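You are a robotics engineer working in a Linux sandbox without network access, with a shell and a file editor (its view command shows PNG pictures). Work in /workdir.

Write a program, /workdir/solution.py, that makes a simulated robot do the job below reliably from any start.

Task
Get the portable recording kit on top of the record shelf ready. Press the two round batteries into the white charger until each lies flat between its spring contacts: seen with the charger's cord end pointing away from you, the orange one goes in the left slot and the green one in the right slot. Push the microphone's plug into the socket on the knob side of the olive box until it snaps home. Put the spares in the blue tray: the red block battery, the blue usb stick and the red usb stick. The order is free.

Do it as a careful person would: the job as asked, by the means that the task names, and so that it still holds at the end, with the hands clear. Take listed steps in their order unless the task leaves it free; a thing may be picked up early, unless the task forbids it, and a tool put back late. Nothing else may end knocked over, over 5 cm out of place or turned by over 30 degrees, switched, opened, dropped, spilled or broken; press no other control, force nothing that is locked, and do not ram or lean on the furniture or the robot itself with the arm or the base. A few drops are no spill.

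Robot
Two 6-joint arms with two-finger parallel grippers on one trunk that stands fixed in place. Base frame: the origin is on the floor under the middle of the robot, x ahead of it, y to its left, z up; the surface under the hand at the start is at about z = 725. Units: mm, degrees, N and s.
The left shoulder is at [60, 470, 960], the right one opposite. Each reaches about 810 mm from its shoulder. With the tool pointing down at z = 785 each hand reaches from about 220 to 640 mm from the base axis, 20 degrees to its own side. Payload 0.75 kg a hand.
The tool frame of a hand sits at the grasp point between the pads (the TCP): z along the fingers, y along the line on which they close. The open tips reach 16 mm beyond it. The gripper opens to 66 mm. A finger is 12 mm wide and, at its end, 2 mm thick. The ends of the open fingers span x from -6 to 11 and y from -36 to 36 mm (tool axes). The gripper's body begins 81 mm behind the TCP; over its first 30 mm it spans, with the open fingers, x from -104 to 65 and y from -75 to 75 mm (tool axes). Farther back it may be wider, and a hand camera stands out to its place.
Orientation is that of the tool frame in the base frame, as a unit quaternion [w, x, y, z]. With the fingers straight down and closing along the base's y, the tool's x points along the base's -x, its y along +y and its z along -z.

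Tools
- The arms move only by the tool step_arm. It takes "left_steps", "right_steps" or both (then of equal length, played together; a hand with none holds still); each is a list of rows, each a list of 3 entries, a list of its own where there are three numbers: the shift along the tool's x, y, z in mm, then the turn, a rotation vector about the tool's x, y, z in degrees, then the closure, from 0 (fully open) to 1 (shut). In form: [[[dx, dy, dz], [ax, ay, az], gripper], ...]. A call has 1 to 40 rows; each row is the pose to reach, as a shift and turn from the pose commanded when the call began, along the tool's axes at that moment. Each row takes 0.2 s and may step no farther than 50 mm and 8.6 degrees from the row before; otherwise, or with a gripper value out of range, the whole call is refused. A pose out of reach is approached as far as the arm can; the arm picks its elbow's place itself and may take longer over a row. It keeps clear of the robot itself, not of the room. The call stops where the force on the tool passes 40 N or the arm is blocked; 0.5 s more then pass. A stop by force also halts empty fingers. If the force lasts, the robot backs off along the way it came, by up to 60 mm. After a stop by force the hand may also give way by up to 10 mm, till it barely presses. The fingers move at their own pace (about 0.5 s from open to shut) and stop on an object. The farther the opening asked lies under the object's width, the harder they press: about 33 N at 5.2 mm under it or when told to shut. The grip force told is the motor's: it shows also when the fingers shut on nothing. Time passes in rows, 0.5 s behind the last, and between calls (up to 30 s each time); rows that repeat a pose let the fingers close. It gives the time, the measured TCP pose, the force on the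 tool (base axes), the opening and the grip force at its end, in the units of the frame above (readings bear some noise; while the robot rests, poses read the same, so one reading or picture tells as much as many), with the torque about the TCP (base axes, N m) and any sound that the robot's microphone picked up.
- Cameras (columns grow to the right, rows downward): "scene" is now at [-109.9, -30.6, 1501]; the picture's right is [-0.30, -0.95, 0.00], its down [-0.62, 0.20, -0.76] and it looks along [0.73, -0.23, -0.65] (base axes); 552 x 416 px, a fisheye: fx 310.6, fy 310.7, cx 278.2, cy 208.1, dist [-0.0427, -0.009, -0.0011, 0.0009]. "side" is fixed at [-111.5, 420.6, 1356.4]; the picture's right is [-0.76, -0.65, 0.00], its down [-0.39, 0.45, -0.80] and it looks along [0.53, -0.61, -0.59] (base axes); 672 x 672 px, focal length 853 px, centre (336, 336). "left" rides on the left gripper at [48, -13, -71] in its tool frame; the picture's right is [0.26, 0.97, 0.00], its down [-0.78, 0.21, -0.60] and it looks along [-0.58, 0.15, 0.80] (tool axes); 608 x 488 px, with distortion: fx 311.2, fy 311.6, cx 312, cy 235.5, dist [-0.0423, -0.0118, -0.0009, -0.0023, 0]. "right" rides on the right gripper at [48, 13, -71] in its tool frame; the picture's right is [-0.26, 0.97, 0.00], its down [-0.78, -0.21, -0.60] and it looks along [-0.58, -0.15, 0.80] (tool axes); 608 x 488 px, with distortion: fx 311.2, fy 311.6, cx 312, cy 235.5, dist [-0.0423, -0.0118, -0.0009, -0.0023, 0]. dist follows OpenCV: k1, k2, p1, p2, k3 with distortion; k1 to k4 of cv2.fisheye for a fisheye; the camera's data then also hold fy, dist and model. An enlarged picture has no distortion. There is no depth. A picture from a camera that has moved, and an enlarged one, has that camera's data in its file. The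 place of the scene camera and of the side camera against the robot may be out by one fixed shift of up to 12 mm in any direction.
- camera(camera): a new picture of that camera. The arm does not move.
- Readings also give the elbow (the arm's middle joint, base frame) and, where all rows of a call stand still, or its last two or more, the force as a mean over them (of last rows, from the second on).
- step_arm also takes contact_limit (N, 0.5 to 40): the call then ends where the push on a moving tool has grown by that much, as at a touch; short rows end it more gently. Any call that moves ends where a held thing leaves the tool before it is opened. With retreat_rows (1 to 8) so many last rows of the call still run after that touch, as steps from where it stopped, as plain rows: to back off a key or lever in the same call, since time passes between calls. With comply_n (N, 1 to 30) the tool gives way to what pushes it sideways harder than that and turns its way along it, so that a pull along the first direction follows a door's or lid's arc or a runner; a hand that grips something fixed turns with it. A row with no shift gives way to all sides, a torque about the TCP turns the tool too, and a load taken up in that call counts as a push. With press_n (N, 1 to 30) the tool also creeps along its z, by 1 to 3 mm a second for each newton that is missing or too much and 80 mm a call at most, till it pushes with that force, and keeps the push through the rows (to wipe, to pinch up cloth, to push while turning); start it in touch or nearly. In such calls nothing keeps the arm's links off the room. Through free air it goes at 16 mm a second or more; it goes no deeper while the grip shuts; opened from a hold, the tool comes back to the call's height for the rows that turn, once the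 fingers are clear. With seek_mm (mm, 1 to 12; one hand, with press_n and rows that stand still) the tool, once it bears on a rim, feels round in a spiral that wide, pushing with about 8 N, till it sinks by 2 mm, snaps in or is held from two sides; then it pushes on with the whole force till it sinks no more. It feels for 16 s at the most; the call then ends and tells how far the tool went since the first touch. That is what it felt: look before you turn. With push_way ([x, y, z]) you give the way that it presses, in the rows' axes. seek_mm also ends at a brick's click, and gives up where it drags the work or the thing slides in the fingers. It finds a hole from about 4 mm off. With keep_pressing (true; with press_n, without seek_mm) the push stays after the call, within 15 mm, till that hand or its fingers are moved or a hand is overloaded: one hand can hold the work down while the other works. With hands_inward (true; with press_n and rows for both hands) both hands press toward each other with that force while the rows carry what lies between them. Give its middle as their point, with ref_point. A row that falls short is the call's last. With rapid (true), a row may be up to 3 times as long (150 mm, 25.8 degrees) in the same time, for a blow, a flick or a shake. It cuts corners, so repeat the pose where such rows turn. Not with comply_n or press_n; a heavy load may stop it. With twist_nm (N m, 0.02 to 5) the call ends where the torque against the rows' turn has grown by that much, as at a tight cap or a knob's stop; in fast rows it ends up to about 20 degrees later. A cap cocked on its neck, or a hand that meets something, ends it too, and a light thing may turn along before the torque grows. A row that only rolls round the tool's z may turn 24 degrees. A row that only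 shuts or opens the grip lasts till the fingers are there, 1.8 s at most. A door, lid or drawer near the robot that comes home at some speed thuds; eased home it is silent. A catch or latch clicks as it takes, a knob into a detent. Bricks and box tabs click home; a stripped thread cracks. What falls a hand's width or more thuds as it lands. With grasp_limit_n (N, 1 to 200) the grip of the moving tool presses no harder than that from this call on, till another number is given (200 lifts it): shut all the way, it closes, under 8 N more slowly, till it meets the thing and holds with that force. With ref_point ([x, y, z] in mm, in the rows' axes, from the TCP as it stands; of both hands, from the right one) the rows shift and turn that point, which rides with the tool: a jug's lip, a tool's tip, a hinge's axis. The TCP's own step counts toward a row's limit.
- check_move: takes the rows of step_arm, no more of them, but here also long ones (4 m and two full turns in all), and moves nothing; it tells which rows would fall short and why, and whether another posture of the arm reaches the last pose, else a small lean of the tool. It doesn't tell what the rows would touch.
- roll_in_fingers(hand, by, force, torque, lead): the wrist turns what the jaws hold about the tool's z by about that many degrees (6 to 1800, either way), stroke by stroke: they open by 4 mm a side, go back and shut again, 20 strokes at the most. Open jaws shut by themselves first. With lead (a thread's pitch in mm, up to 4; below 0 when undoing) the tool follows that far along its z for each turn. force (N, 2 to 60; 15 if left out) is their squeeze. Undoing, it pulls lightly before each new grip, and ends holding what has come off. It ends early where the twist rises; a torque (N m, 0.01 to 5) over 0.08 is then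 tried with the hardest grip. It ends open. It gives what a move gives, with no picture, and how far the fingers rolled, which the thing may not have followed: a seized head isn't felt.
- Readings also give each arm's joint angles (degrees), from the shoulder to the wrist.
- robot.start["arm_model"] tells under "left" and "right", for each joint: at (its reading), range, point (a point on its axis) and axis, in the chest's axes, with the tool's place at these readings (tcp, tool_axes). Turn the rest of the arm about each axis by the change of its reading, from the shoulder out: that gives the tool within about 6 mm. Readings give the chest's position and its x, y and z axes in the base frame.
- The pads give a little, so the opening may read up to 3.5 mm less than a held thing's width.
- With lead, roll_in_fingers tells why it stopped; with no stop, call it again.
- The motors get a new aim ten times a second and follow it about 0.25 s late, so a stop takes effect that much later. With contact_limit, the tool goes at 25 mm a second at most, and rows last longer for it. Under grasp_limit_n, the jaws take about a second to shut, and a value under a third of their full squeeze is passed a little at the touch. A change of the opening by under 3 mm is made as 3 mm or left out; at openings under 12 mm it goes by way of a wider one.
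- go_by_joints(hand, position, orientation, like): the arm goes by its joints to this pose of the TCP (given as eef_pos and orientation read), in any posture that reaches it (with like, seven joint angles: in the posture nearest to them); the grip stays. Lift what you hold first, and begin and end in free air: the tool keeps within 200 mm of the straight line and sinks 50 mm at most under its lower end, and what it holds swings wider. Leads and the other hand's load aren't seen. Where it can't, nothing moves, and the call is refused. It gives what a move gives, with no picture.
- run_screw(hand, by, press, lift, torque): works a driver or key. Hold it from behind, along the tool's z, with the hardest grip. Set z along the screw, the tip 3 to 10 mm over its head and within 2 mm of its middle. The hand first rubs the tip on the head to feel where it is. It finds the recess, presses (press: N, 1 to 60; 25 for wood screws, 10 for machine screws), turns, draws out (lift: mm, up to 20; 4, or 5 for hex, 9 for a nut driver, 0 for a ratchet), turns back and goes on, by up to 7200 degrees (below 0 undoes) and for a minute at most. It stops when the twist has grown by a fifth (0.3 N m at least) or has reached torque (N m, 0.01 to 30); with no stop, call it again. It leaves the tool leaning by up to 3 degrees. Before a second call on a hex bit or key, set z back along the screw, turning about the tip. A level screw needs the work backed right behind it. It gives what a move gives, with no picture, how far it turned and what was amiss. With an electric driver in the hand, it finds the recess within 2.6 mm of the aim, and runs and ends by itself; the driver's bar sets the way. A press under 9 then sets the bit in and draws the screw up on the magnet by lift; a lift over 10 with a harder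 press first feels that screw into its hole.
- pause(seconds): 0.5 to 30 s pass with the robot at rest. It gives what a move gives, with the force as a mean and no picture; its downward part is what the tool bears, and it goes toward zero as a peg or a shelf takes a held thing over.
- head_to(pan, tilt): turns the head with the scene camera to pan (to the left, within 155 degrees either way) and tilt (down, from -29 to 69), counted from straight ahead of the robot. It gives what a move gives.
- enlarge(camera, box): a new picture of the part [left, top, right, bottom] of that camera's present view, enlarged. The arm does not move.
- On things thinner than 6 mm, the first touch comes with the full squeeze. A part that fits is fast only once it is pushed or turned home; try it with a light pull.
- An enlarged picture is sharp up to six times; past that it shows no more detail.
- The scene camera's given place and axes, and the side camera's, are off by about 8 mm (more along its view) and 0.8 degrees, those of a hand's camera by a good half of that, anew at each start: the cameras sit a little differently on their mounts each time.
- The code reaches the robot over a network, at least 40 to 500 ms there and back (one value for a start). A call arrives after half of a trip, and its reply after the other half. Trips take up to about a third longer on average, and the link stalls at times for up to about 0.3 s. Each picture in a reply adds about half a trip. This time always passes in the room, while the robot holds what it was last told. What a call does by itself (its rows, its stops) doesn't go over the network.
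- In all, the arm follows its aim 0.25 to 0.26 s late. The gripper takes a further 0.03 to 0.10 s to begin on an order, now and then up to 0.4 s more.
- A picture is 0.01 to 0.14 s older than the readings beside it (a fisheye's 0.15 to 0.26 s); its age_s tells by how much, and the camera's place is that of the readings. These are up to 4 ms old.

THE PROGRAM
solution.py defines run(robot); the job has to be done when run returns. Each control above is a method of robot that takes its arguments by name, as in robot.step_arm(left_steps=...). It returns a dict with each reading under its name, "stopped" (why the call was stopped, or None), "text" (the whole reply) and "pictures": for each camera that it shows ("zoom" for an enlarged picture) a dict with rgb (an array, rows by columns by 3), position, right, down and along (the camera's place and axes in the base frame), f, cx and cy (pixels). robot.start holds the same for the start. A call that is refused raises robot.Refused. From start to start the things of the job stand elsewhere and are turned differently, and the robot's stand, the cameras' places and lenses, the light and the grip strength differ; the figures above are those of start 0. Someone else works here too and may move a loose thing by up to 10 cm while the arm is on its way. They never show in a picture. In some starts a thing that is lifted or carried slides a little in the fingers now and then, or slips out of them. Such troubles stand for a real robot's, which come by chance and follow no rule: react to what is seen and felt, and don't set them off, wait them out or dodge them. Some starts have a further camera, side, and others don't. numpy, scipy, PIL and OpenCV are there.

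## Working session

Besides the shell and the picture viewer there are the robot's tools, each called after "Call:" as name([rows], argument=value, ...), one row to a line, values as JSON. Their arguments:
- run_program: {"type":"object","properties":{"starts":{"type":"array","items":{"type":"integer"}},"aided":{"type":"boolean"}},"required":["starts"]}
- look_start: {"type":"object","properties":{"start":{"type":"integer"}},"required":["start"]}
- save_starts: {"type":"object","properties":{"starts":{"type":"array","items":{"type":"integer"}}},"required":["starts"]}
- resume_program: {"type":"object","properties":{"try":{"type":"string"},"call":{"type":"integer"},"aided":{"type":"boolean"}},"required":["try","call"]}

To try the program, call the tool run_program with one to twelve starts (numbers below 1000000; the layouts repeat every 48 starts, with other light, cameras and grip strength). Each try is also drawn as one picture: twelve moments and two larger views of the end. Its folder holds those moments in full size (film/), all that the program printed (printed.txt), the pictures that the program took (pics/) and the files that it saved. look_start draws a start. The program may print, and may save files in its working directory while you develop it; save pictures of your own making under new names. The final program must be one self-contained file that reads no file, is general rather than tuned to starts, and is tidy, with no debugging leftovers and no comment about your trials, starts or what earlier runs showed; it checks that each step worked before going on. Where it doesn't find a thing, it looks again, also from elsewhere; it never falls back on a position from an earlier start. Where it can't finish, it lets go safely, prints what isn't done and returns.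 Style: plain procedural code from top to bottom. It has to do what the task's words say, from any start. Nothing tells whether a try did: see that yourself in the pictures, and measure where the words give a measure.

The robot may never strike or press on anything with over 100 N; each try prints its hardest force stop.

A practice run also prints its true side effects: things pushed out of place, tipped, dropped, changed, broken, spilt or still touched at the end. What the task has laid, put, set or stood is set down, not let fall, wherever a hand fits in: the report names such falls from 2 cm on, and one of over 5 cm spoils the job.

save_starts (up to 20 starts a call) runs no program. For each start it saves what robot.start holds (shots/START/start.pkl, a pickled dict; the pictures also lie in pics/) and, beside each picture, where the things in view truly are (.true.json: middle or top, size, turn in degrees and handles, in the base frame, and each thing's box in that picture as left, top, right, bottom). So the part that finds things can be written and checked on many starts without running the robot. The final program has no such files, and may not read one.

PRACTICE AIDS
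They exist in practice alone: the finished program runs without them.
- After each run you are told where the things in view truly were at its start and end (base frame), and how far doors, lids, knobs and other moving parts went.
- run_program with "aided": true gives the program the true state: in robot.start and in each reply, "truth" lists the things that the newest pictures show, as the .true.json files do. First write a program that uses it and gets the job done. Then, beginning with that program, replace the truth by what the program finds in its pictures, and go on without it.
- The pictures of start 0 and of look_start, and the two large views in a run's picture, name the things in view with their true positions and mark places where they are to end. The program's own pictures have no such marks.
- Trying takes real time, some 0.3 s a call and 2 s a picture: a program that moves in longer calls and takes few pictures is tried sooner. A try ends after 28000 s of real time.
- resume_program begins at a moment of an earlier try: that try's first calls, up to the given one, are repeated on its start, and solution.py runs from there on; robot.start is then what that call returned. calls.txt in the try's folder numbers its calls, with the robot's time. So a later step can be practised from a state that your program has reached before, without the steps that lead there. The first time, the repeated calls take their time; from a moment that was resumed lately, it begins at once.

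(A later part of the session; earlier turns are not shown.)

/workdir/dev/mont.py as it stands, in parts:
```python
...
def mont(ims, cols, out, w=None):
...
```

```bash
cd /workdir; ls; ls src dev; wc -l src/*.py dev/*.py; cat src/a_head.py src/b_arm.py
```

```text
__pycache__
dev
devlib.py
pics
runs
shots
solution.py
src
start0
view
dev:
__pycache__
ba.py
ba0.pkl
ba14.pkl
ba5.pkl
build.sh
cal0.pkl
cal14.pkl
cal5.pkl
err0.py
hook.py
kin.py
kit.py
mont.py
t1.py
t10.py
t11.py
t12.py
t2.py
t3.py
t4.py
t5.py
t6.py
t7.py
t8.py
t9.py
tri.py
vis.py
wood.py
xp.py

src:
a_head.py
b_arm.py
c_cam.py
d_cal.py
   56 src/a_head.py
  215 src/b_arm.py
   77 src/c_cam.py
  174 src/d_cal.py
   60 dev/ba.py
   30 dev/err0.py
   26 dev/hook.py
   36 dev/kin.py
  522 dev/kit.py
   12 dev/mont.py
   11 dev/t1.py
    8 dev/t10.py
   22 dev/t11.py
   29 dev/t12.py
   14 dev/t2.py
   20 dev/t3.py
   18 dev/t4.py
   41 dev/t5.py
   21 dev/t6.py
   21 dev/t7.py
   13 dev/t8.py
    9 dev/t9.py
    6 dev/tri.py
   28 dev/vis.py
   47 dev/wood.py
   34 dev/xp.py
 1550 total
"""Gets the recording kit ready: batteries into the charger, plug into the socket, spares into the tray.

The arms' readings are some degrees off, so the program first calibrates each arm and its camera on the
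wood grain of the shelf. Things are then found by colour and fitted with their shapes, and every grasp,
placement and push is aimed from a close look and checked afterwards. Units: mm, degrees, N.
"""
import cv2
import numpy as np
from scipy.optimize import least_squares
from scipy.spatial.transform import Rotation

UP = np.array([0.0, 0.0, 1.0])
JOINTS = [0, 1, 3, 4, 5, 6]                    # the readings' third joint is a dummy


class Failed(Exception):
    """A step that did not work."""


# ---------------------------------------------------------------- geometry

def turn(vector):
    """Rotation matrix of a rotation vector in degrees."""
    return cv2.Rodrigues(np.radians(np.asarray(vector, float)))[0]


def turn_of(matrix):
    return Rotation.from_matrix(matrix).as_rotvec(degrees=True)


def spin(yaw):
    return turn([0, 0, yaw])


def heading(vector):
    return np.degrees(np.arctan2(vector[1], vector[0]))


def wrap(angle, period=360):
    return (angle + period / 2) % period - period / 2


def unit(vector):
    return vector / np.linalg.norm(vector, axis=-1, keepdims=True)


def orthonormal(matrix):
    u, _, v = np.linalg.svd(matrix)
    return u @ v


def fingers_down(yaw, lean=0.0, roll=0.0):
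    """Tool orientation whose camera looks towards `yaw`; `lean` swings the fingertips that way."""
    return spin(yaw) @ turn([roll, 0, 0]) @ turn([0, -lean, 0]) @ np.diag([-1.0, 1.0, -1.0])


# ---------------------------------------------------------------- arms

# Friction holds a joint still while its command stays within a band: the band's usual middle and its width.
BAND_MIDDLE = np.array([0.0, -1.3, -0.45, 0.0, 0.05, 0.0])
BAND_WIDTH = np.array([0.28, 2.0, 0.9, 0.4, 0.4, 0.4])
JOINT_LIMITS = np.array([[-150, -60, 28, -110, 14, -166], [150, 67, 160, 110, 120, 166]])


def make_arm(robot, name):
    """The state of one arm. Its joint vectors are kept as read; adding `offset` gives the true ones."""
    start = robot.start
    model = start["arm_model"][name]
    chest, origin = np.array(start["chest axes"]).T, np.array(start["chest position"])
    arm = dict(robot=robot, name=name, side=1 if name == "left" else -1, grip=0.0, band=BAND_MIDDLE.copy(),
               rest=np.array(model["at"])[JOINTS], offset=np.zeros(6), load=None,
               points=np.array(model["point"])[JOINTS] @ chest.T + origin,
               axes=unit(np.array(model["axis"])[JOINTS] @ chest.T),
               tcp=chest @ model["tcp"] + origin, tool=orthonormal(chest @ np.array(model["tool_axes"]).T))
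    place, axes = given_pose(start["pictures"][name])
    arm["given_mount"] = arm["mount"] = (arm["tool"].T @ (place - arm["tcp"]), arm["tool"].T @ axes)
    arm["command"], arm["adrift"] = arm["rest"].copy(), True
    take_readings(arm, start)
    return arm


def forward(arm, q):
    """TCP position, tool orientation and their Jacobian (per degree) at joint angles q."""
    rotation, shift, axes, points = np.eye(3), np.zeros(3), [], []
    for axis, point, angle in zip(arm["axes"], arm["points"], q - arm["rest"]):
        axes.append(rotation @ axis)
        points.append(rotation @ point + shift)
        step = turn(axis * angle)
        shift = shift + rotation @ (point - step @ point)
        rotation = rotation @ step
    position = rotation @ arm["tcp"] + shift
    axes = np.array(axes)
    return position, rotation @ arm["tool"], np.r_[np.radians(np.cross(axes, position - points).T), axes.T]


def inverse(arm, position, rotation, q):
    """Joint angles near q that give the pose, or None."""
    weight = np.array([1, 1, 1, 3, 3, 3])
    for _ in range(30):
        now, facing, jacobian = forward(arm, q)
        error = np.r_[position - now, turn_of(rotation @ facing.T)] * weight
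        if np.abs(error).max() < 0.01:
            return q
        jacobian = jacobian * weight[:, None]
        step = np.linalg.solve(jacobian.T @ jacobian + 0.002 * np.eye(6), jacobian.T @ error)
        q = q + step * min(1.0, 20 / np.abs(step).max())
    return None


def posture(arm, position, rotation, margin=0.0):
    """Joint angles, as read, that truly bring the tool to a pose with the elbow up; None if out of reach."""
    wrist = position - rotation[:, 2] * np.linalg.norm(arm["tcp"] - arm["points"][4]) - arm["points"][1]
    if np.linalg.norm(wrist) > 602:
        return None
    bearing = -arm["side"] * heading(wrist)
    roll = wrap(-arm["side"] * (heading(wrist) - heading(np.cross(rotation[:, 1], UP))))
    q = inverse(arm, position, rotation, np.array([bearing, 35, 70, 0, 70, roll]))
    if q is None:
        return None
    q = q - arm["offset"]
    q[5] = wrap(q[5])
    return q if np.all(q > JOINT_LIMITS[0] + margin) and np.all(q < JOINT_LIMITS[1] - margin) else None


def tool_pose(arm, q=None):
    """Where the tool truly is."""
    return forward(arm, (arm["q"] if q is None else q) + arm["offset"])[:2]


def take_readings(arm, reply):
    name = arm["name"]
    q = np.array(reply[name + "_joint angles"])[JOINTS]
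    position, _, jacobian = forward(arm, q)
    # The position is read more finely than the joints are.
    fine = jacobian[:3].T @ np.linalg.solve(jacobian[:3] @ jacobian[:3].T + 10 * np.eye(3),
                                            reply[name + "_eef_pos"] - position)
    arm.update(q=q + fine, gap=reply[name + "_finger_gap"], force=np.array(reply[name + "_wrist_force"]),
               reply=reply)


def send(arm, commands, grips=None, **options):
    """Runs the arm through commanded joint vectors; a step too long for one row is split."""
    origin, frame, _ = forward(arm, arm["command"])
    rows, last = [], arm["command"]
    for k, command in enumerate(commands):
        (p0, r0, _), (p1, r1, _) = forward(arm, last), forward(arm, command)
        parts = int(max(np.linalg.norm(p1 - p0) / 46, np.linalg.norm(turn_of(r0.T @ r1)) / 8)) + 1
        for part in range(1, parts + 1):
            rows.append((last + (command - last) * part / parts, arm["grip"] if grips is None else grips[k]))
        last = command
    for first in range(0, len(rows), 40):
        steps = []
        for command, grip in rows[first:first + 40]:
            position, rotation, _ = forward(arm, command)
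            steps.append([(frame.T @ (position - origin)).tolist(), turn_of(frame.T @ rotation).tolist(), grip])
        reply = arm["robot"].step_arm(**{arm["name"] + "_steps": steps}, **options)
        take_readings(arm, reply)
        arm["command"], arm["grip"], origin, frame = command, grip, position, rotation
        if reply["stopped"]:
            arm["command"], arm["band"], arm["adrift"] = arm["q"].copy(), BAND_MIDDLE.copy(), True
            break
    return reply


def learn_bands(arm, way):
    """A joint that has just moved sits at the edge of its friction band; any other one lies within it."""
    lead = arm["command"] - arm["q"]
    band = np.where(way != 0, lead - way * BAND_WIDTH / 2,
                    np.clip(arm["band"], lead - BAND_WIDTH / 2, lead + BAND_WIDTH / 2))
    arm["band"] = np.clip(band, BAND_MIDDLE - 1.2, BAND_MIDDLE + 1.2)


def follow(arm, path, settle=2, learn=True, **options):
    """Takes the joints along a path, commanding each ahead by what its friction holds back."""
    command, reached, way, commands = arm["command"].copy(), arm["q"].copy(), np.zeros(6), []
    for q in path:
        moves = np.abs(q - reached) > 0.05
        way[moves] = np.sign(q - reached)[moves]
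        reached[moves] = q[moves]
        command = np.where(moves, q + arm["band"] + way * BAND_WIDTH / 2, command)
        commands.append(command)
    reply = send(arm, commands + commands[-1:] * settle, **options)
    if reply["stopped"]:
        raise Failed("the arm was stopped: " + str(reply["stopped"]))
    if learn:
        learn_bands(arm, way)


def nudge(arm, shift, point=np.zeros(3), rows=1, settle=2, learn=True):
    """Shifts a point of the tool by a few millimetres. The command doesn't turn: small turns come in jerks."""
    _, rotation, jacobian = forward(arm, arm["q"] + arm["offset"])
    at_point = jacobian[:3] + np.radians(np.cross(jacobian[3:].T, rotation @ point).T)
    origin, frame, jacobian = forward(arm, arm["command"])
    per_mm = np.linalg.inv(jacobian)[:, :3]
    slack = arm["command"] - arm["q"] - arm["band"]
    slack = np.clip(slack, -BAND_WIDTH / 2, BAND_WIDTH / 2)
    commands, step, before = [], np.zeros(3), arm["q"].copy()
    for row in range(1, rows + 1):
        for _ in range(150):
            pull = slack + per_mm @ step
            miss = shift * row / rows - at_point @ (pull - np.clip(pull, -BAND_WIDTH / 2, BAND_WIDTH / 2))
            if np.linalg.norm(miss) < 0.1:
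                break
            step = step + 0.4 * miss
        commands.append(inverse(arm, origin + step, frame, arm["command"]))
    if any(command is None for command in commands):
        raise Failed("a small move is out of reach")
    reply = send(arm, commands + commands[-1:] * settle)
    if reply["stopped"]:
        raise Failed("the arm was stopped: " + str(reply["stopped"]))
    if learn:
        moved = arm["q"] - before
        learn_bands(arm, np.sign(moved) * (np.abs(moved) > 0.15))


def straight_path(arm, q, position, rotation, pace):
    """Joint path of a straight move that starts and ends gently; None if it leaves the arm's reach."""
    start, facing = tool_pose(arm, q)
    twist = turn_of(rotation @ facing.T)
    count = int(max(np.linalg.norm(position - start) / pace, np.linalg.norm(twist) / 6) * 1.3) + 1
    path = []
    for k in range(1, count + 1):
        s = k / count - 0.3 * np.sin(2 * np.pi * k / count) / (2 * np.pi)
        q = inverse(arm, start + (position - start) * s, turn(twist * s) @ facing, q + arm["offset"])
        if q is None or q[2] < 19:
            return None
        q = q - arm["offset"]
        path.append(q)
    return path


def move(arm, position, rotation, pace=20, **options):
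    path = straight_path(arm, arm["q"], position, rotation, pace)
    if path is None:
        raise Failed("a straight move is out of reach")
    follow(arm, path, **options)


def anchor(arm):
    """Gives the arm an absolute command, so that the relative ones start from a known pose. In free air only."""
    command = arm["q"] + BAND_MIDDLE
    position, rotation, _ = forward(arm, command)
    x, y, z, w = Rotation.from_matrix(rotation).as_quat()
    take_readings(arm, arm["robot"].go_by_joints(hand=arm["name"], position=position.tolist(),
                                                 orientation=[w, x, y, z], like=np.insert(command, 2, 0).tolist()))
    arm["command"], arm["band"], arm["adrift"] = command, BAND_MIDDLE.copy(), False


def swing(arm, goal, floor):
    """Goes by the joints to a posture; on the way the TCP is kept above the height `floor`."""
    if goal is None:
        raise Failed("a pose is out of reach")
    if arm["adrift"]:
        anchor(arm)
    start = arm["q"]
    (p0, _), (p1, _) = tool_pose(arm), tool_pose(arm, goal)
    count = int(max(np.linalg.norm(p1 - p0) / 24, np.abs(goal - start).max() / 5.5)) + 2
    path = []
    for k in range(1, count + 1):
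        q = start + (goal - start) * (k / count - 0.3 * np.sin(2 * np.pi * k / count) / (2 * np.pi))
        position, _, jacobian = forward(arm, q + arm["offset"])
        lift = max(0.0, min(floor, p0[2], p1[2]) - position[2]) / jacobian[2, 1]
        path.append(q + lift * np.array([0, 1, 0, 0, -1, 0]))
    follow(arm, path)


def set_gap(arm, gap, **options):
    """Opens or shuts the fingers to a gap, with the arm at rest."""
    return send(arm, [arm["command"]] * 2, [float(np.clip(1 - gap / 66, 0, 1))] * 2, **options)
```

```bash
cd /workdir; cat src/c_cam.py src/d_cal.py; cat dev/build.sh dev/hook.py dev/xp.py; cat solution.py
```

```text
# ---------------------------------------------------------------- cameras

def given_pose(picture):
    return np.array(picture["position"], float), orthonormal(np.c_[picture["right"], picture["down"], picture["along"]])


def to_pixels(view, points):
    """Pixels (column, row) at which a view shows points of the base frame."""
    local = (points - view["place"]) @ view["axes"]
    depth = np.maximum(local[..., 2], 1e-3)
    x, y = local[..., 0] / depth, local[..., 1] / depth
    k1, k2, p1, p2, k3 = view["lens"]
    r2 = np.minimum(x * x + y * y, 2.2)
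    k = 1 + r2 * (k1 + r2 * (k2 + r2 * k3))
    x, y = x * k + 2 * p1 * x * y + p2 * (r2 + 2 * x * x), y * k + p1 * (r2 + 2 * y * y) + 2 * p2 * x * y
    return np.stack([x, y], -1) * view["focal"] + view["centre"]


def to_rays(view, pixels):
    """Directions, in the base frame, in which a view's pixels look."""
    seen = (np.asarray(pixels, float) - view["centre"]) / view["focal"]
    k1, k2, p1, p2, k3 = view["lens"]
    x, y = seen[..., 0], seen[..., 1]
    for _ in range(10):
        r2 = np.minimum(x * x + y * y, 2.2)
        k = 1 + r2 * (k1 + r2 * (k2 + r2 * k3))
        x, y = ((seen[..., 0] - 2 * p1 * x * y - p2 * (r2 + 2 * x * x)) / k,
                (seen[..., 1] - p1 * (r2 + 2 * y * y) - 2 * p2 * x * y) / k)
    return np.stack([x, y, np.ones_like(x)], -1) @ view["axes"].T


def on_level(view, pixels, height):
    """The points at a height that a view's pixels show."""
    rays = to_rays(view, pixels)
    return view["place"] + rays * ((height - view["place"][2]) / np.minimum(rays[..., 2], -1e-3))[..., None]


def sample(image, pixels):
    pixels = np.clip(pixels, -5, 5000).astype(np.float32)
    return cv2.remap(image, pixels[..., 0], pixels[..., 1], cv2.INTER_LINEAR)


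def place_view(view):
    """Sets a view's true camera pose from its joint angles and its arm's calibration."""
    arm = view["arm"]
    view["tcp"], view["tool"] = tool_pose(arm, view["q"])
    view["place"], view["axes"] = view["tcp"] + view["tool"] @ arm["mount"][0], view["tool"] @ arm["mount"][1]


def make_view(arm, picture):
    view = dict(arm=arm, rgb=picture["rgb"], gap=arm["gap"], lens=picture.get("dist", np.zeros(5)),
                focal=np.array([picture["f"], picture.get("fy", picture["f"])]),
                centre=np.array([picture["cx"], picture["cy"]]) - 0.5)
    place, axes = given_pose(picture)
    tool = axes @ arm["given_mount"][1].T
    q = inverse(arm, place - tool @ arm["given_mount"][0], tool, arm["q"])
    view["q"] = arm["q"] if q is None else q
    place_view(view)
    return view


def look(arm):
    view = make_view(arm, arm["robot"].camera(camera=arm["name"])["pictures"][arm["name"]])
    arm["view"] = view
    return view


def look_closer(arm, point, span):
    """An enlarged view round a point, `span` pixels of the plain picture wide."""
    plain = dict(arm["view"], q=arm["q"])
    place_view(plain)
    half = np.array([span / 2, span * 0.4])
    middle = np.clip(to_pixels(plain, point), half, plain["rgb"].shape[1::-1] - half)
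    box = [int(value) for value in np.r_[middle - half, middle + half]]
    return make_view(arm, arm["robot"].enlarge(camera=arm["name"], box=box)["pictures"]["zoom"])


# ---------------------------------------------------------------- calibration on the wood grain

MAP_CORNER = np.array([200.0, -480.0])         # the grain is compared on a 1 mm grid that starts here
MAP_SIZE = (500, 900)
SHELF = 725.0                                  # rough height of the shelf; the calibration refines it
# Survey poses of the left arm, mirrored for the right one: x, y, z, yaw, lean, roll.
SURVEY = [(300, 130, 1000, 0, -22, 0), (340, 200, 880, 45, -15, -10), (390, 120, 850, 85, 0, 12),
          (360, 80, 900, 30, -22, 12), (370, 150, 840, -10, 8, -14), (380, 130, 960, -45, -20, 0),
          (390, 190, 840, -90, -15, 12), (430, 130, 860, -135, 5, -10), (440, 150, 900, -175, -10, 10),
          (400, 200, 900, -100, 15, -8), (360, 230, 960, -20, -25, 0)]


def chroma(view):
    """Log colour ratios (red to green, green to blue) and brightness of a view, and those of its wood."""
    if "warm" not in view:
        rgb = cv2.GaussianBlur(view["rgb"].astype(np.float32), (0, 0), 0.8) + 6
        view["warm"], view["yellow"] = np.log(rgb[..., 0] / rgb[..., 1]), np.log(rgb[..., 1] / rgb[..., 2])
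        view["light"] = rgb.max(-1)
        wood = ((np.abs(view["warm"] - 0.33) < 0.22) & (np.abs(view["yellow"] - 0.58) < 0.32) & (view["light"] > 70))
        view["wood"] = (np.array([np.median(view[key][wood]) for key in ("warm", "yellow", "light")])
                        if wood.sum() > 2000 else np.array([0.33, 0.55, 150.0]))
    return view["warm"] - view["wood"][0], view["yellow"] - view["wood"][1], view["light"] / view["wood"][2]


def bare_wood(view):
    """Mask of the pixels that show nothing but the shelf."""
    warm, yellow, light = chroma(view)
    level = cv2.GaussianBlur(np.log(light), (0, 0), 0.7)
    edge = np.hypot(cv2.Sobel(level, cv2.CV_32F, 1, 0), cv2.Sobel(level, cv2.CV_32F, 0, 1)) / 8
    mask = (np.abs(warm) < 0.12) & (np.abs(yellow) < 0.25) & (light > 0.4) & (edge < 0.035)
    mask = cv2.morphologyEx(mask.astype(np.uint8), cv2.MORPH_OPEN, np.ones((9, 9), np.uint8))
    return cv2.erode(mask, np.ones((5, 5), np.uint8), borderType=cv2.BORDER_CONSTANT, borderValue=0)


def grain_map(view, height):
    """The grain that a view shows, laid on the map's grid and evened in contrast, and where it is valid."""
    grid = np.stack(np.broadcast_arrays(MAP_CORNER[0] + np.arange(MAP_SIZE[0])[None, :],
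                                        MAP_CORNER[1] + np.arange(MAP_SIZE[1])[:, None], height), -1)
    pixels = to_pixels(view, grid)
    distance, above = np.linalg.norm(grid - view["place"], axis=-1), view["place"][2] - height
    valid = ((sample(bare_wood(view).astype(np.float32), pixels) > 0.99) & (distance ** 2 / above < 650)
             & ((grid - view["place"]) @ view["axes"][:, 2] > 0.55 * distance)).astype(np.float32)
    level = np.log(view["rgb"][..., :2].sum(-1, dtype=np.float32) + 5)
    level = sample(cv2.GaussianBlur(level, (0, 0), float(np.clip(130 / above, 0.3, 2))), pixels)

    def blur(image, across, along):
        return (cv2.GaussianBlur(image * valid, (0, 0), across, sigmaY=along)
                / (cv2.GaussianBlur(valid, (0, 0), across, sigmaY=along) + 1e-6))

    grain = blur(level, 1.2, 1.2) - blur(level, 4, 4)
    grain = grain - 0.6 * blur(grain, 0.3, 8)          # long streaks say little about a shift along them
    return grain / np.sqrt(blur(grain * grain, 5, 5) + 1e-6) * valid, valid


def match_grain(first, second, reach):
    """Pairs of map points (x, y, x, y) at which two grain maps show the same patch."""
    half, pairs = 16, []
    cover = cv2.blur(first[1], (2 * half + 1,) * 2) * cv2.dilate(cv2.blur(second[1], (2 * half + 1,) * 2),
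                                                                 np.ones((reach, reach), np.uint8))
    rim = half + reach
    for row, column in np.argwhere(cover[rim:-rim:20, rim:-rim:20] > 0.6) * 20 + rim:
        patch = first[0][row - half:row + half + 1, column - half:column + half + 1]
        field = second[0][row - rim:row + rim + 1, column - rim:column + rim + 1]
        score = cv2.matchTemplate(field, patch, cv2.TM_CCORR) / (patch * patch).sum()
        j, i = np.unravel_index(score.argmax(), score.shape)
        if 0 < i < 2 * reach and 0 < j < 2 * reach and score[j, i] > 0.3:
            shift = [i - reach + peak_offset(*score[j, i - 1:i + 2]), j - reach + peak_offset(*score[j - 1:j + 2, i])]
            pairs.append([column, row, column + shift[0], row + shift[1]])
    if len(pairs) >= 10:
        pairs = np.array(pairs) + np.tile(MAP_CORNER, 2)
        _, agree = cv2.findHomography(pairs[:, :2], pairs[:, 2:], cv2.RANSAC, 1.2)
        if agree is not None and agree.sum() >= max(10, 0.25 * len(pairs)):
            return pairs[agree.ravel() > 0]
    return np.zeros((0, 4))


def peak_offset(before, top, after):
    return 0.5 * (before - after) / np.minimum(before - 2 * top + after, -1e-9)


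def ground_points(place, axes, rays, height):
    """Where rays of a camera meet the shelf, and the derivatives by its shift, its turn and the height."""
    rays = rays @ axes.T
    reach = rays * ((height - place[2]) / rays[:, 2])[:, None]
    slope = rays[:, :2, None] / rays[:, 2, None, None]
    by_shift = np.eye(3)[None, :2] - slope * UP
    by_turn = np.radians(np.cross(reach[:, None, :], by_shift))
    return (place + reach)[:, :2], np.concatenate([by_shift, by_turn], 2), slope


def adjust(arms, views, links, height):
    """Fits the joint offsets, the camera mounts and the shelf's height to the matched grain.

    Unknowns: 12 for each arm, the height, and a small error of its own for each view.
    """
    spread = np.r_[np.tile([0.8, 0.6, 0.6, 2.5, 2.5, 2.5, 5, 5, 5, 0.4, 0.4, 0.4], 2), 10,
                   np.tile([0.3, 0.3, 0.3, 0.05, 0.05, 0.05], len(views))]
    x = np.zeros(len(spread))
    for k, arm in enumerate(arms):
        x[12 * k:12 * k + 12] = np.r_[arm["offset"], arm["mount"][0] - arm["given_mount"][0],
                                      turn_of(arm["mount"][1] @ arm["given_mount"][1].T)]
    x[24] = height - SHELF
    for tolerance in (20, 8, 3, 1, 0.6, 0.6, 0.6):
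        height, cameras = SHELF + x[24], []
        for n, view in enumerate(views):
            first, own = 12 * (view["arm"] is arms[1]), slice(25 + 6 * n, 31 + 6 * n)
            jacobian = forward(view["arm"], view["q"] + view["arm"]["offset"])[2]
            chain = np.zeros((6, len(x)))
            chain[:, first:first + 6] = jacobian
            chain[:3, first:first + 6] += np.radians(np.cross(jacobian[3:].T, view["place"] - view["tcp"]).T)
            chain[:3, first + 6:first + 9] = chain[3:, first + 9:first + 12] = view["tool"]
            chain[:, own] = np.eye(6)
            cameras.append((view["place"] + x[own][:3], turn(x[own][3:]) @ view["axes"], chain))
        normal, gradient, misses = np.diag(spread ** -2.0), x / spread ** 2, []
        for i, j, rays_i, rays_j in links:
            a, by_a, slope_a = ground_points(*cameras[i][:2], rays_i, height)
            b, by_b, slope_b = ground_points(*cameras[j][:2], rays_j, height)
            miss = a - b
            local = np.concatenate([by_a, -by_b, slope_a - slope_b], 2)
            # Misses count as angles; else they would shrink with the cameras' height.
            above = cameras[i][0][2] + cameras[j][0][2] - 2 * height
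            local[:, :, [2, 8, 12]] -= miss[:, :, None] / above * [1, 1, -2]
            weight = 4 / (1 + (miss * miss).sum(1) / tolerance ** 2)
            chain = np.r_[cameras[i][2], cameras[j][2], np.eye(len(x))[24:25]]
            normal += chain.T @ np.einsum("n,nki,nkj->ij", weight, local, local) @ chain
            gradient += chain.T @ np.einsum("n,nki,nk->i", weight, local, miss)
            misses.append(np.linalg.norm(miss, axis=1))
        x -= np.linalg.solve(normal, gradient)
        for arm, part in zip(arms, x[:24].reshape(2, 12)):
            arm["offset"] = part[:6].copy()
            arm["mount"] = (arm["given_mount"][0] + part[6:9], turn(part[9:]) @ arm["given_mount"][1])
        for view in views:
            place_view(view)
    return SHELF + x[24], np.median(np.concatenate(misses))


def calibrate(arms, views):
    """Calibrates both arms from their views of the shelf and returns the shelf's height."""
    height = SHELF
    for reach in (36, 12, 4):
        maps, links = [grain_map(view, height) for view in views], []
        for j, second in enumerate(views):
            for i, first in enumerate(views[:j]):
                if (reach > 20 and j - i > 3) or (maps[i][1] * maps[j][1]).sum() < 5000:
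                    continue
                pairs = match_grain(maps[i], maps[j], reach)
                if len(pairs):
                    points = np.insert(pairs, [2, 4], height, axis=1)
                    links.append((i, j, (points[:, :3] - first["place"]) @ first["axes"],
                                  (points[:, 3:] - second["place"]) @ second["axes"]))
        if len(links) < len(views) / 2:
            raise Failed("too little of the shelf's grain was matched to calibrate the arms")
        height, miss = adjust(arms, views, links, height)
        print(f"calibration: {len(links)} pairs of views agree within {miss:.2f} mm")
    return height


def park(arm):
    swing(arm, posture(arm, np.array([300.0, 380 * arm["side"], 980]), fingers_down(-20 * arm["side"], -10)), 900)


def survey(arms):
    """Both arms look the shelf over from many sides."""
    views = []
    park(arms[1])
    for arm in arms:
        side = arm["side"]
        for x, y, z, yaw, lean, roll in SURVEY:
            swing(arm, posture(arm, np.array([x, y * side, z]), fingers_down(yaw * side, lean, roll * side)), 900)
            views.append(look(arm))
        park(arm)
    return views


#!/bin/sh
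cd /workdir; cat src/[a-z]_*.py > dev/kit.py
import pickle, numpy as np, traceback
np.set_printoptions(precision=2,suppress=True,linewidth=200)
class Spy:
    def __init__(s,robot):
        s.r=robot;s.start=robot.start;s.Refused=robot.Refused;s.log=[]
    def __getattr__(s,n):
        f=getattr(s.r,n)
        def g(**k):
            r=f(**k);s.log.append((n,k,r));return r
        return g
KEEP=('rgb','gap','lens','focal','centre','q','tcp','tool','place','axes','tag')
def slim(v):
    d={k:v[k] for k in KEEP if k in v}; d['arm']=slimarm(v['arm']); return d
def slimarm(a): return {k:v for k,v in a.items() if k not in('robot','view','reply','world')}
def dump(name,o): pickle.dump(o,open(name,'wb'))

def load_arms(robot,saved):
    from kit import take_readings
    arms=[]
    for a in saved:
        a=dict(a);a['robot']=robot;take_readings(a,robot.start);arms.append(a)
    return arms
def save_state(arms,extra=None,name='state.pkl'):
    dump(name,([slimarm(a) for a in arms],extra))
def truth(reply,name):
    return [t for t in reply.get('truth',[]) if name in t['name']]
from kit import *
from hook import *
import cv2
N=[0]
def side(robot,point,span=120,tag=''):
    P=SIDE
    l=(np.array(point)-P['position']);u=P['f']*l@P['right']/(l@P['along'])+P['cx'];v=P['f']*l@P['down']/(l@P['along'])+P['cy']
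    r=robot.enlarge(camera='side',box=[int(u-span/2),int(v-span/2),int(u+span/2),int(v+span/2)])
    im=r['pictures']['zoom']['rgb'][...,::-1].copy();cv2.putText(im,tag,(10,30),0,1,(0,255,255),2)
    cv2.imwrite(f's{N[0]:02d}.png',im);N[0]+=1
    return r
def keep(v,tag=''):
    im=v['rgb'][...,::-1].copy();cv2.putText(im,tag,(10,30),0,1,(0,255,255),2);cv2.imwrite(f's{N[0]:02d}.png',im);N[0]+=1
def use_start(s):
    global SIDE
    SIDE=pickle.load(open(f'/workdir/shots/{s}/start.pkl','rb'))['pictures']['side']
def at(arm,point):
    p,R=tool_pose(arm);return p+R@point
def servo(arm,point,goal,tol=0.7,tries=8,gain=0.8):
    for k in range(tries):
        e=goal-at(arm,point)
        print('   servo',e)
        if np.linalg.norm(e)<tol: return
        nudge(arm,e*gain,point)
def tr(r,name,near):
    L=truth(r,name)
    if not L: return None
    t=min(L,key=lambda t:np.linalg.norm(np.array(t.get('centre',t.get('top')))-near));return t.get('centre'),t.get('yaw'),t.get('tilt')
def extra(r):
    return [l for l in r['text'].split('\n') if not l.startswith(('left','right','t:','chest','head'))]
def shift(arm,d,rows=1,settle=2,**o):
    p,R,_=forward(arm,arm['command'])
    cs=[inverse(arm,p+np.array(d,float)*k/rows,R,arm['command']) for k in range(1,rows+1)]
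    return send(arm,cs+cs[-1:]*settle,**o)
import sys
sys.path.insert(0,'/workdir/dev')
from xp import *
def run(robot):
    use_start(0)
    saved,(h,T,s,u)=pickle.load(open('/workdir/runs/025_start0/end.pkl','rb'))
    arms=load_arms(robot,saved);left,arm=arms
    def rep(tag,pic=False):
        if pic: keep(look(arm),tag)
        r=arm['reply']
        print(tag,(at(arm,T)-s).round(1),arm['force'],tr(r,'microphone plug',s),tr(r,'socket',s),tr(r,'olive',s),extra(r))
    arm['band']=BAND_MIDDLE.copy()
    send(arm,[arm['q']+BAND_MIDDLE]*3);rep('relax',True)
    p,R=tool_pose(arm)
    for k in range(1,8):
        move(arm,p-[10*k,0,0],R,pace=4,learn=False);rep(str(k))
    send(arm,[arm['q']+BAND_MIDDLE]*3);rep('relax',True)
    set_gap(arm,24);rep('open')
    p,R=tool_pose(arm);move(arm,p+[-10,0,50],R,pace=10);rep('up',True);side(robot,s-[60,0,0],200)
```

View /workdir/start0/pics/000_scene.png

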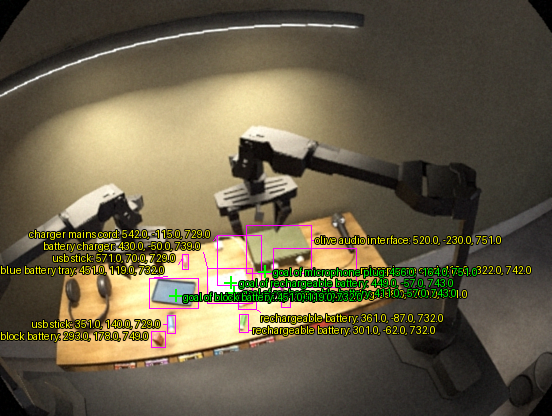

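View /workdir/start0/pics/000_side.png

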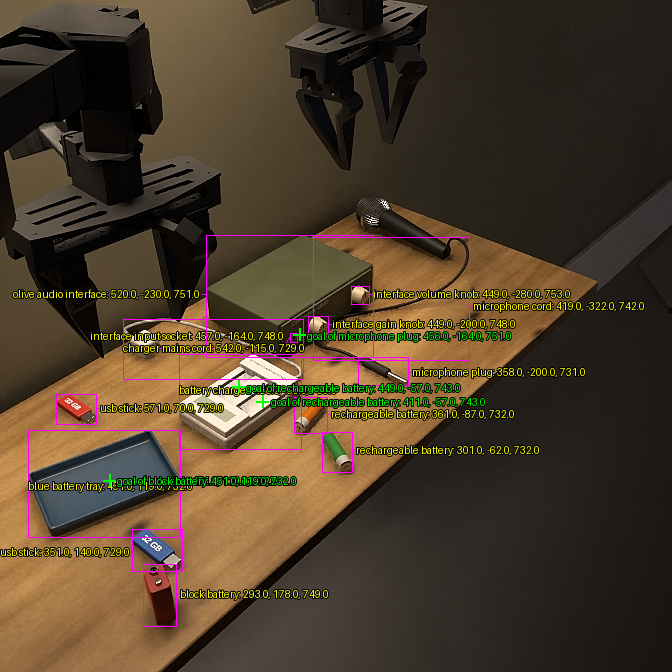

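```bash
cd /workdir; cat shots/0/pics/*side*.true.json | python3 -c "
import json,sys
d=json.load(sys.stdin)
for t in (d if isinstance(d,list) else d['things']): print(t)
"; cat dev/t12.py dev/mont.py dev/vis.py
```

```text
{'name': 'rechargeable battery', 'centre': [361.0, -87.0, 732.0], 'size': [50.0, 14.0, 14.0], 'yaw': 101.0, 'tilt': 0, 'foot_top_z': [725.0, 739.0], 'box': [294, 397, 327, 433]}
{'name': 'first charger slot', 'top': [449.0, -57.0, 743.0], 'size': [53.0, 17.0], 'yaw': 90.0}
{'name': 'rechargeable battery', 'centre': [301.0, -62.0, 732.0], 'size': [50.0, 14.0, 14.0], 'yaw': 154.0, 'tilt': 0, 'foot_top_z': [725.0, 739.0], 'box': [322, 432, 352, 472]}
{'name': 'second charger slot', 'top': [411.0, -57.0, 743.0], 'size': [53.0, 17.0], 'yaw': 90.0}
{'name': 'usb stick', 'centre': [351.0, 140.0, 729.0], 'size': [18.0, 8.0, 42.0], 'yaw': 90.0, 'tilt': 90, 'foot_top_z': [725.0, 733.0], 'box': [132, 529, 182, 571]}
{'name': 'blue battery tray', 'centre': [451.0, 119.0, 732.0], 'size': [130.0, 85.0, 14.0], 'yaw': -109.0, 'tilt': 0, 'foot_top_z': [725.0, 739.0], 'box': [28, 430, 180, 537]}
{'name': 'usb stick', 'centre': [571.0, 70.0, 729.0], 'size': [18.0, 8.0, 42.0], 'yaw': 90.0, 'tilt': 90, 'foot_top_z': [725.0, 733.0], 'box': [56, 394, 96, 424]}
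{'name': 'block battery', 'centre': [293.0, 178.0, 749.0], 'size': [26.0, 18.0, 48.0], 'yaw': -24.0, 'tilt': 0, 'foot_top_z': [725.0, 773.0], 'box': [143, 564, 176, 626]}
{'name': 'microphone plug', 'centre': [358.0, -200.0, 731.0], 'size': [12.0, 12.0, 36.0], 'yaw': 90.0, 'tilt': 90, 'foot_top_z': [725.0, 737.0], 'box': [358, 357, 408, 385]}
{'name': 'interface input socket', 'centre': [457.0, -164.0, 748.0], 'size': [13.0, 13.0, 3.0], 'yaw': -90.0, 'tilt': 90, 'foot_top_z': [741.0, 755.0], 'box': [290, 333, 297, 342]}
{'name': 'battery charger', 'centre': [430.0, -50.0, 739.0], 'size': [76.0, 116.0, 29.0], 'yaw': 180.0, 'tilt': 0, 'foot_top_z': [725.0, 754.0], 'box': [179, 354, 301, 449]}
{'name': 'interface gain knob', 'centre': [449.0, -200.0, 748.0], 'handles': [[447.0, -200.0, 748.0]], 'moves': 'turns', 'axis': [1.0, 0.0, -0.01], 'pivot': [457.0, -200.0, 748.0], 'now': 135.0, 'shut_open': [0.0, 270.0], 'box': [308, 316, 328, 336]}
{'name': 'interface volume knob', 'centre': [449.0, -280.0, 753.0], 'handles': [[447.0, -280.0, 753.0]], 'moves': 'turns', 'axis': [1.0, 0.0, -0.01], 'pivot': [457.0, -280.0, 753.0], 'now': 135.0, 'shut_open': [0.0, 270.0], 'box': [351, 286, 369, 304]}
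{'name': 'olive audio interface', 'centre': [520.0, -230.0, 751.0], 'size': [178.0, 124.0, 52.0], 'yaw': -90.0, 'tilt': 0, 'foot_top_z': [725.0, 778.0], 'box': [206, 235, 373, 357]}
{'name': 'microphone cord', 'centre': [419.0, -322.0, 742.0], 'corners': [[387.0, -429.0, 773.0], [442.0, -461.0, 736.0], [453.0, -196.0, 727.0], [380.0, -200.0, 730.0]], 'top_z': 776.0, 'box': [313, 237, 469, 360]}
{'name': 'charger mains cord', 'centre': [542.0, -115.0, 729.0], 'corners': [[420.0, -106.0, 735.0], [424.0, -141.0, 728.0], [641.0, -90.0, 727.0], [640.0, -54.0, 734.0]], 'top_z': 735.0, 'box': [123, 319, 303, 379]}
import pickle,sys
sys.path.insert(0,'/workdir/dev')
import kit
from kit import *
from scipy.spatial import cKDTree
np.set_printoptions(precision=1,suppress=True,linewidth=200)
def box(lo,hi,step=8):
    g=[np.linspace(a,b,max(2,int((b-a)/step)+2)) for a,b in zip(lo,hi)]
    return np.stack(np.meshgrid(*g),-1).reshape(-1,3)
def hand(gap,side):
    P=[box((-22,-77,-100),(35,77,-72)),box((-36,-20,-135),(16,20,-98)),box((-112,-27,-140),(-36,27,-95)),box((22,-side*13-14,-93),(66,-side*13+14,-69)),box((-42,-42,-230),(42,42,-133))]
    for z in np.arange(16,-73,-4):
        s=min(1,(16-z)/62)
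        for x in np.linspace(0-23*s,10+21*s,5):
            for y in (gap/2,gap/2+2+25*s):
                P.append([[x,y,z],[x,-y,z]])
    return np.concatenate(P)
if __name__=='__main__':
    arms,(h,_,ex)=pickle.load(open('runs/014_start0/state.pkl','rb'));left,right=arms
    kit.JOINT_LIMITS[0][4]=-50;kit.JOINT_LIMITS[1][1]=70
    s=np.array([455,-164,748.])
    for lroll in (0,45,90,-45,-90):
      for rl,rr in((20,0),(20,35),(20,50),(0,40),(45,0),(45,35),(60,0),(60,30)):
        Rl=fingers_down(-56,53)@turn([0,0,lroll]);H=hand(0,1)@Rl.T;H+=np.array([467,-150,778])-Rl@[5,0,16]+[0,0,3]
        R=fingers_down(0,rl,rr);d=1e9
        for x in(-60,-40,-23):
            Hr=hand(11,-1)@R.T+s+[x,0,0]-R@[3,0,11]
            d=min(d,cKDTree(H).query(Hr)[0].min())
        print(lroll,rl,rr,round(d),'lowL',H[H[:,1]>-120,2].min().round(),'lowR',Hr[:,2].min().round(),posture(right,s+[x,0,0]-R@[3,0,11],R))
import sys, cv2, numpy as np
def mont(ims, cols, out, w=None):
    ims=[cv2.imread(i) if isinstance(i,str) else i for i in ims]
    if w: ims=[cv2.resize(i,(w,int(i.shape[0]*w/i.shape[1])),interpolation=cv2.INTER_AREA if w<i.shape[1] else cv2.INTER_CUBIC) for i in ims]
    H=max(i.shape[0] for i in ims); W=max(i.shape[1] for i in ims)
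    rows=(len(ims)+cols-1)//cols
    M=np.zeros((rows*H,cols*W,3),np.uint8)
    for k,i in enumerate(ims):
        M[k//cols*H:k//cols*H+i.shape[0],k%cols*W:k%cols*W+i.shape[1]]=i
    cv2.imwrite(out,M)
if __name__=='__main__':
    mont(sys.argv[4:],int(sys.argv[2]),sys.argv[1],int(sys.argv[3]) or None)
import numpy as np, cv2
def cam(p):
    R=np.c_[p['right'],p['down'],p['along']]
    U,_,V=np.linalg.svd(R)
    return np.array(p['position'],float),U@V
def proj(p,Y):
    Y=np.asarray(Y,float)
    z=np.maximum(Y[...,2],1e-3)
    x=Y[...,0]/z;y=Y[...,1]/z
    if p.get('model')=='radial':
        k1,k2,p1,p2,k3=p['dist']
        r2=x*x+y*y; rc=np.minimum(r2,2.2); k=1+rc*(k1+rc*(k2+rc*k3))
        x,y=x*k+2*p1*x*y+p2*(r2+2*x*x),y*k+p1*(r2+2*y*y)+2*p2*x*y
    return np.stack([p['f']*x+p['cx']-.5,p.get('fy',p['f'])*y+p['cy']-.5],-1)
def rays(p,uv):
    uv=np.asarray(uv,float)
    x0=(uv[...,0]+.5-p['cx'])/p['f'];y0=(uv[...,1]+.5-p['cy'])/p.get('fy',p['f'])
    x,y=x0,y0
    if p.get('model')=='radial':
        k1,k2,p1,p2,k3=p['dist']
        for i in range(12):
            r2=np.minimum(x*x+y*y,2.2);k=1+r2*(k1+r2*(k2+r2*k3))
            x,y=(x0-2*p1*x*y-p2*(r2+2*x*x))/k,(y0-p1*(r2+2*y*y)-2*p2*x*y)/k
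    return np.stack([x,y,np.ones_like(x)],-1)
def rectify(p,img,c,R,x0,y0,w,h,s=1.,z=725.):
    X=np.stack(np.broadcast_arrays(x0+s*np.arange(w)[None,:],y0+s*np.arange(h)[:,None],z),-1)
    uv=proj(p,(X-c)@R).astype(np.float32)
    return cv2.remap(img,uv[...,0],uv[...,1],cv2.INTER_LINEAR)
```

```bash
cd /workdir; cat > dev/t13.py <<'E'
import pickle,sys
sys.path.insert(0,'/workdir/dev')
from kit import *
from mont import mont
h,views,ex,arms,tr=pickle.load(open('runs/005_start14/data.pkl','rb'))
print(h,len(views),len(ex))
ims=[]
for k,v in enumerate(views):
    im=v['rgb'][...,::-1].copy();cv2.putText(im,str(k),(10,40),0,1.3,(0,255,255),3);ims.append(im)
mont(ims,6,'view/m.png',330)
for t in tr: print(t['name'],t.get('centre'),t.get('yaw'))
E
python3 dev/t13.py
```

```text
724.7675943776628 22 14
rechargeable battery [327.0, -138.0, 732.0] 160.0
first charger slot None 90.0
rechargeable battery [391.0, 25.0, 732.0] 157.0
second charger slot None 90.0
usb stick [401.0, 140.0, 729.0] 90.0
blue battery tray [569.0, 169.0, 732.0] -153.0
usb stick [621.0, 70.0, 729.0] 90.0
block battery [348.0, 172.0, 749.0] -67.0
microphone plug [408.0, -200.0, 731.0] 90.0
interface input socket [507.0, -164.0, 748.0] -90.0
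interface gain knob [499.0, -200.0, 748.0] None
battery charger [480.0, -50.0, 739.0] 180.0
interface volume knob [499.0, -280.0, 753.0] None
microphone cord [469.0, -322.0, 742.0] None
olive audio interface [570.0, -230.0, 751.0] -90.0
charger mains cord [592.0, -115.0, 729.0] None
```

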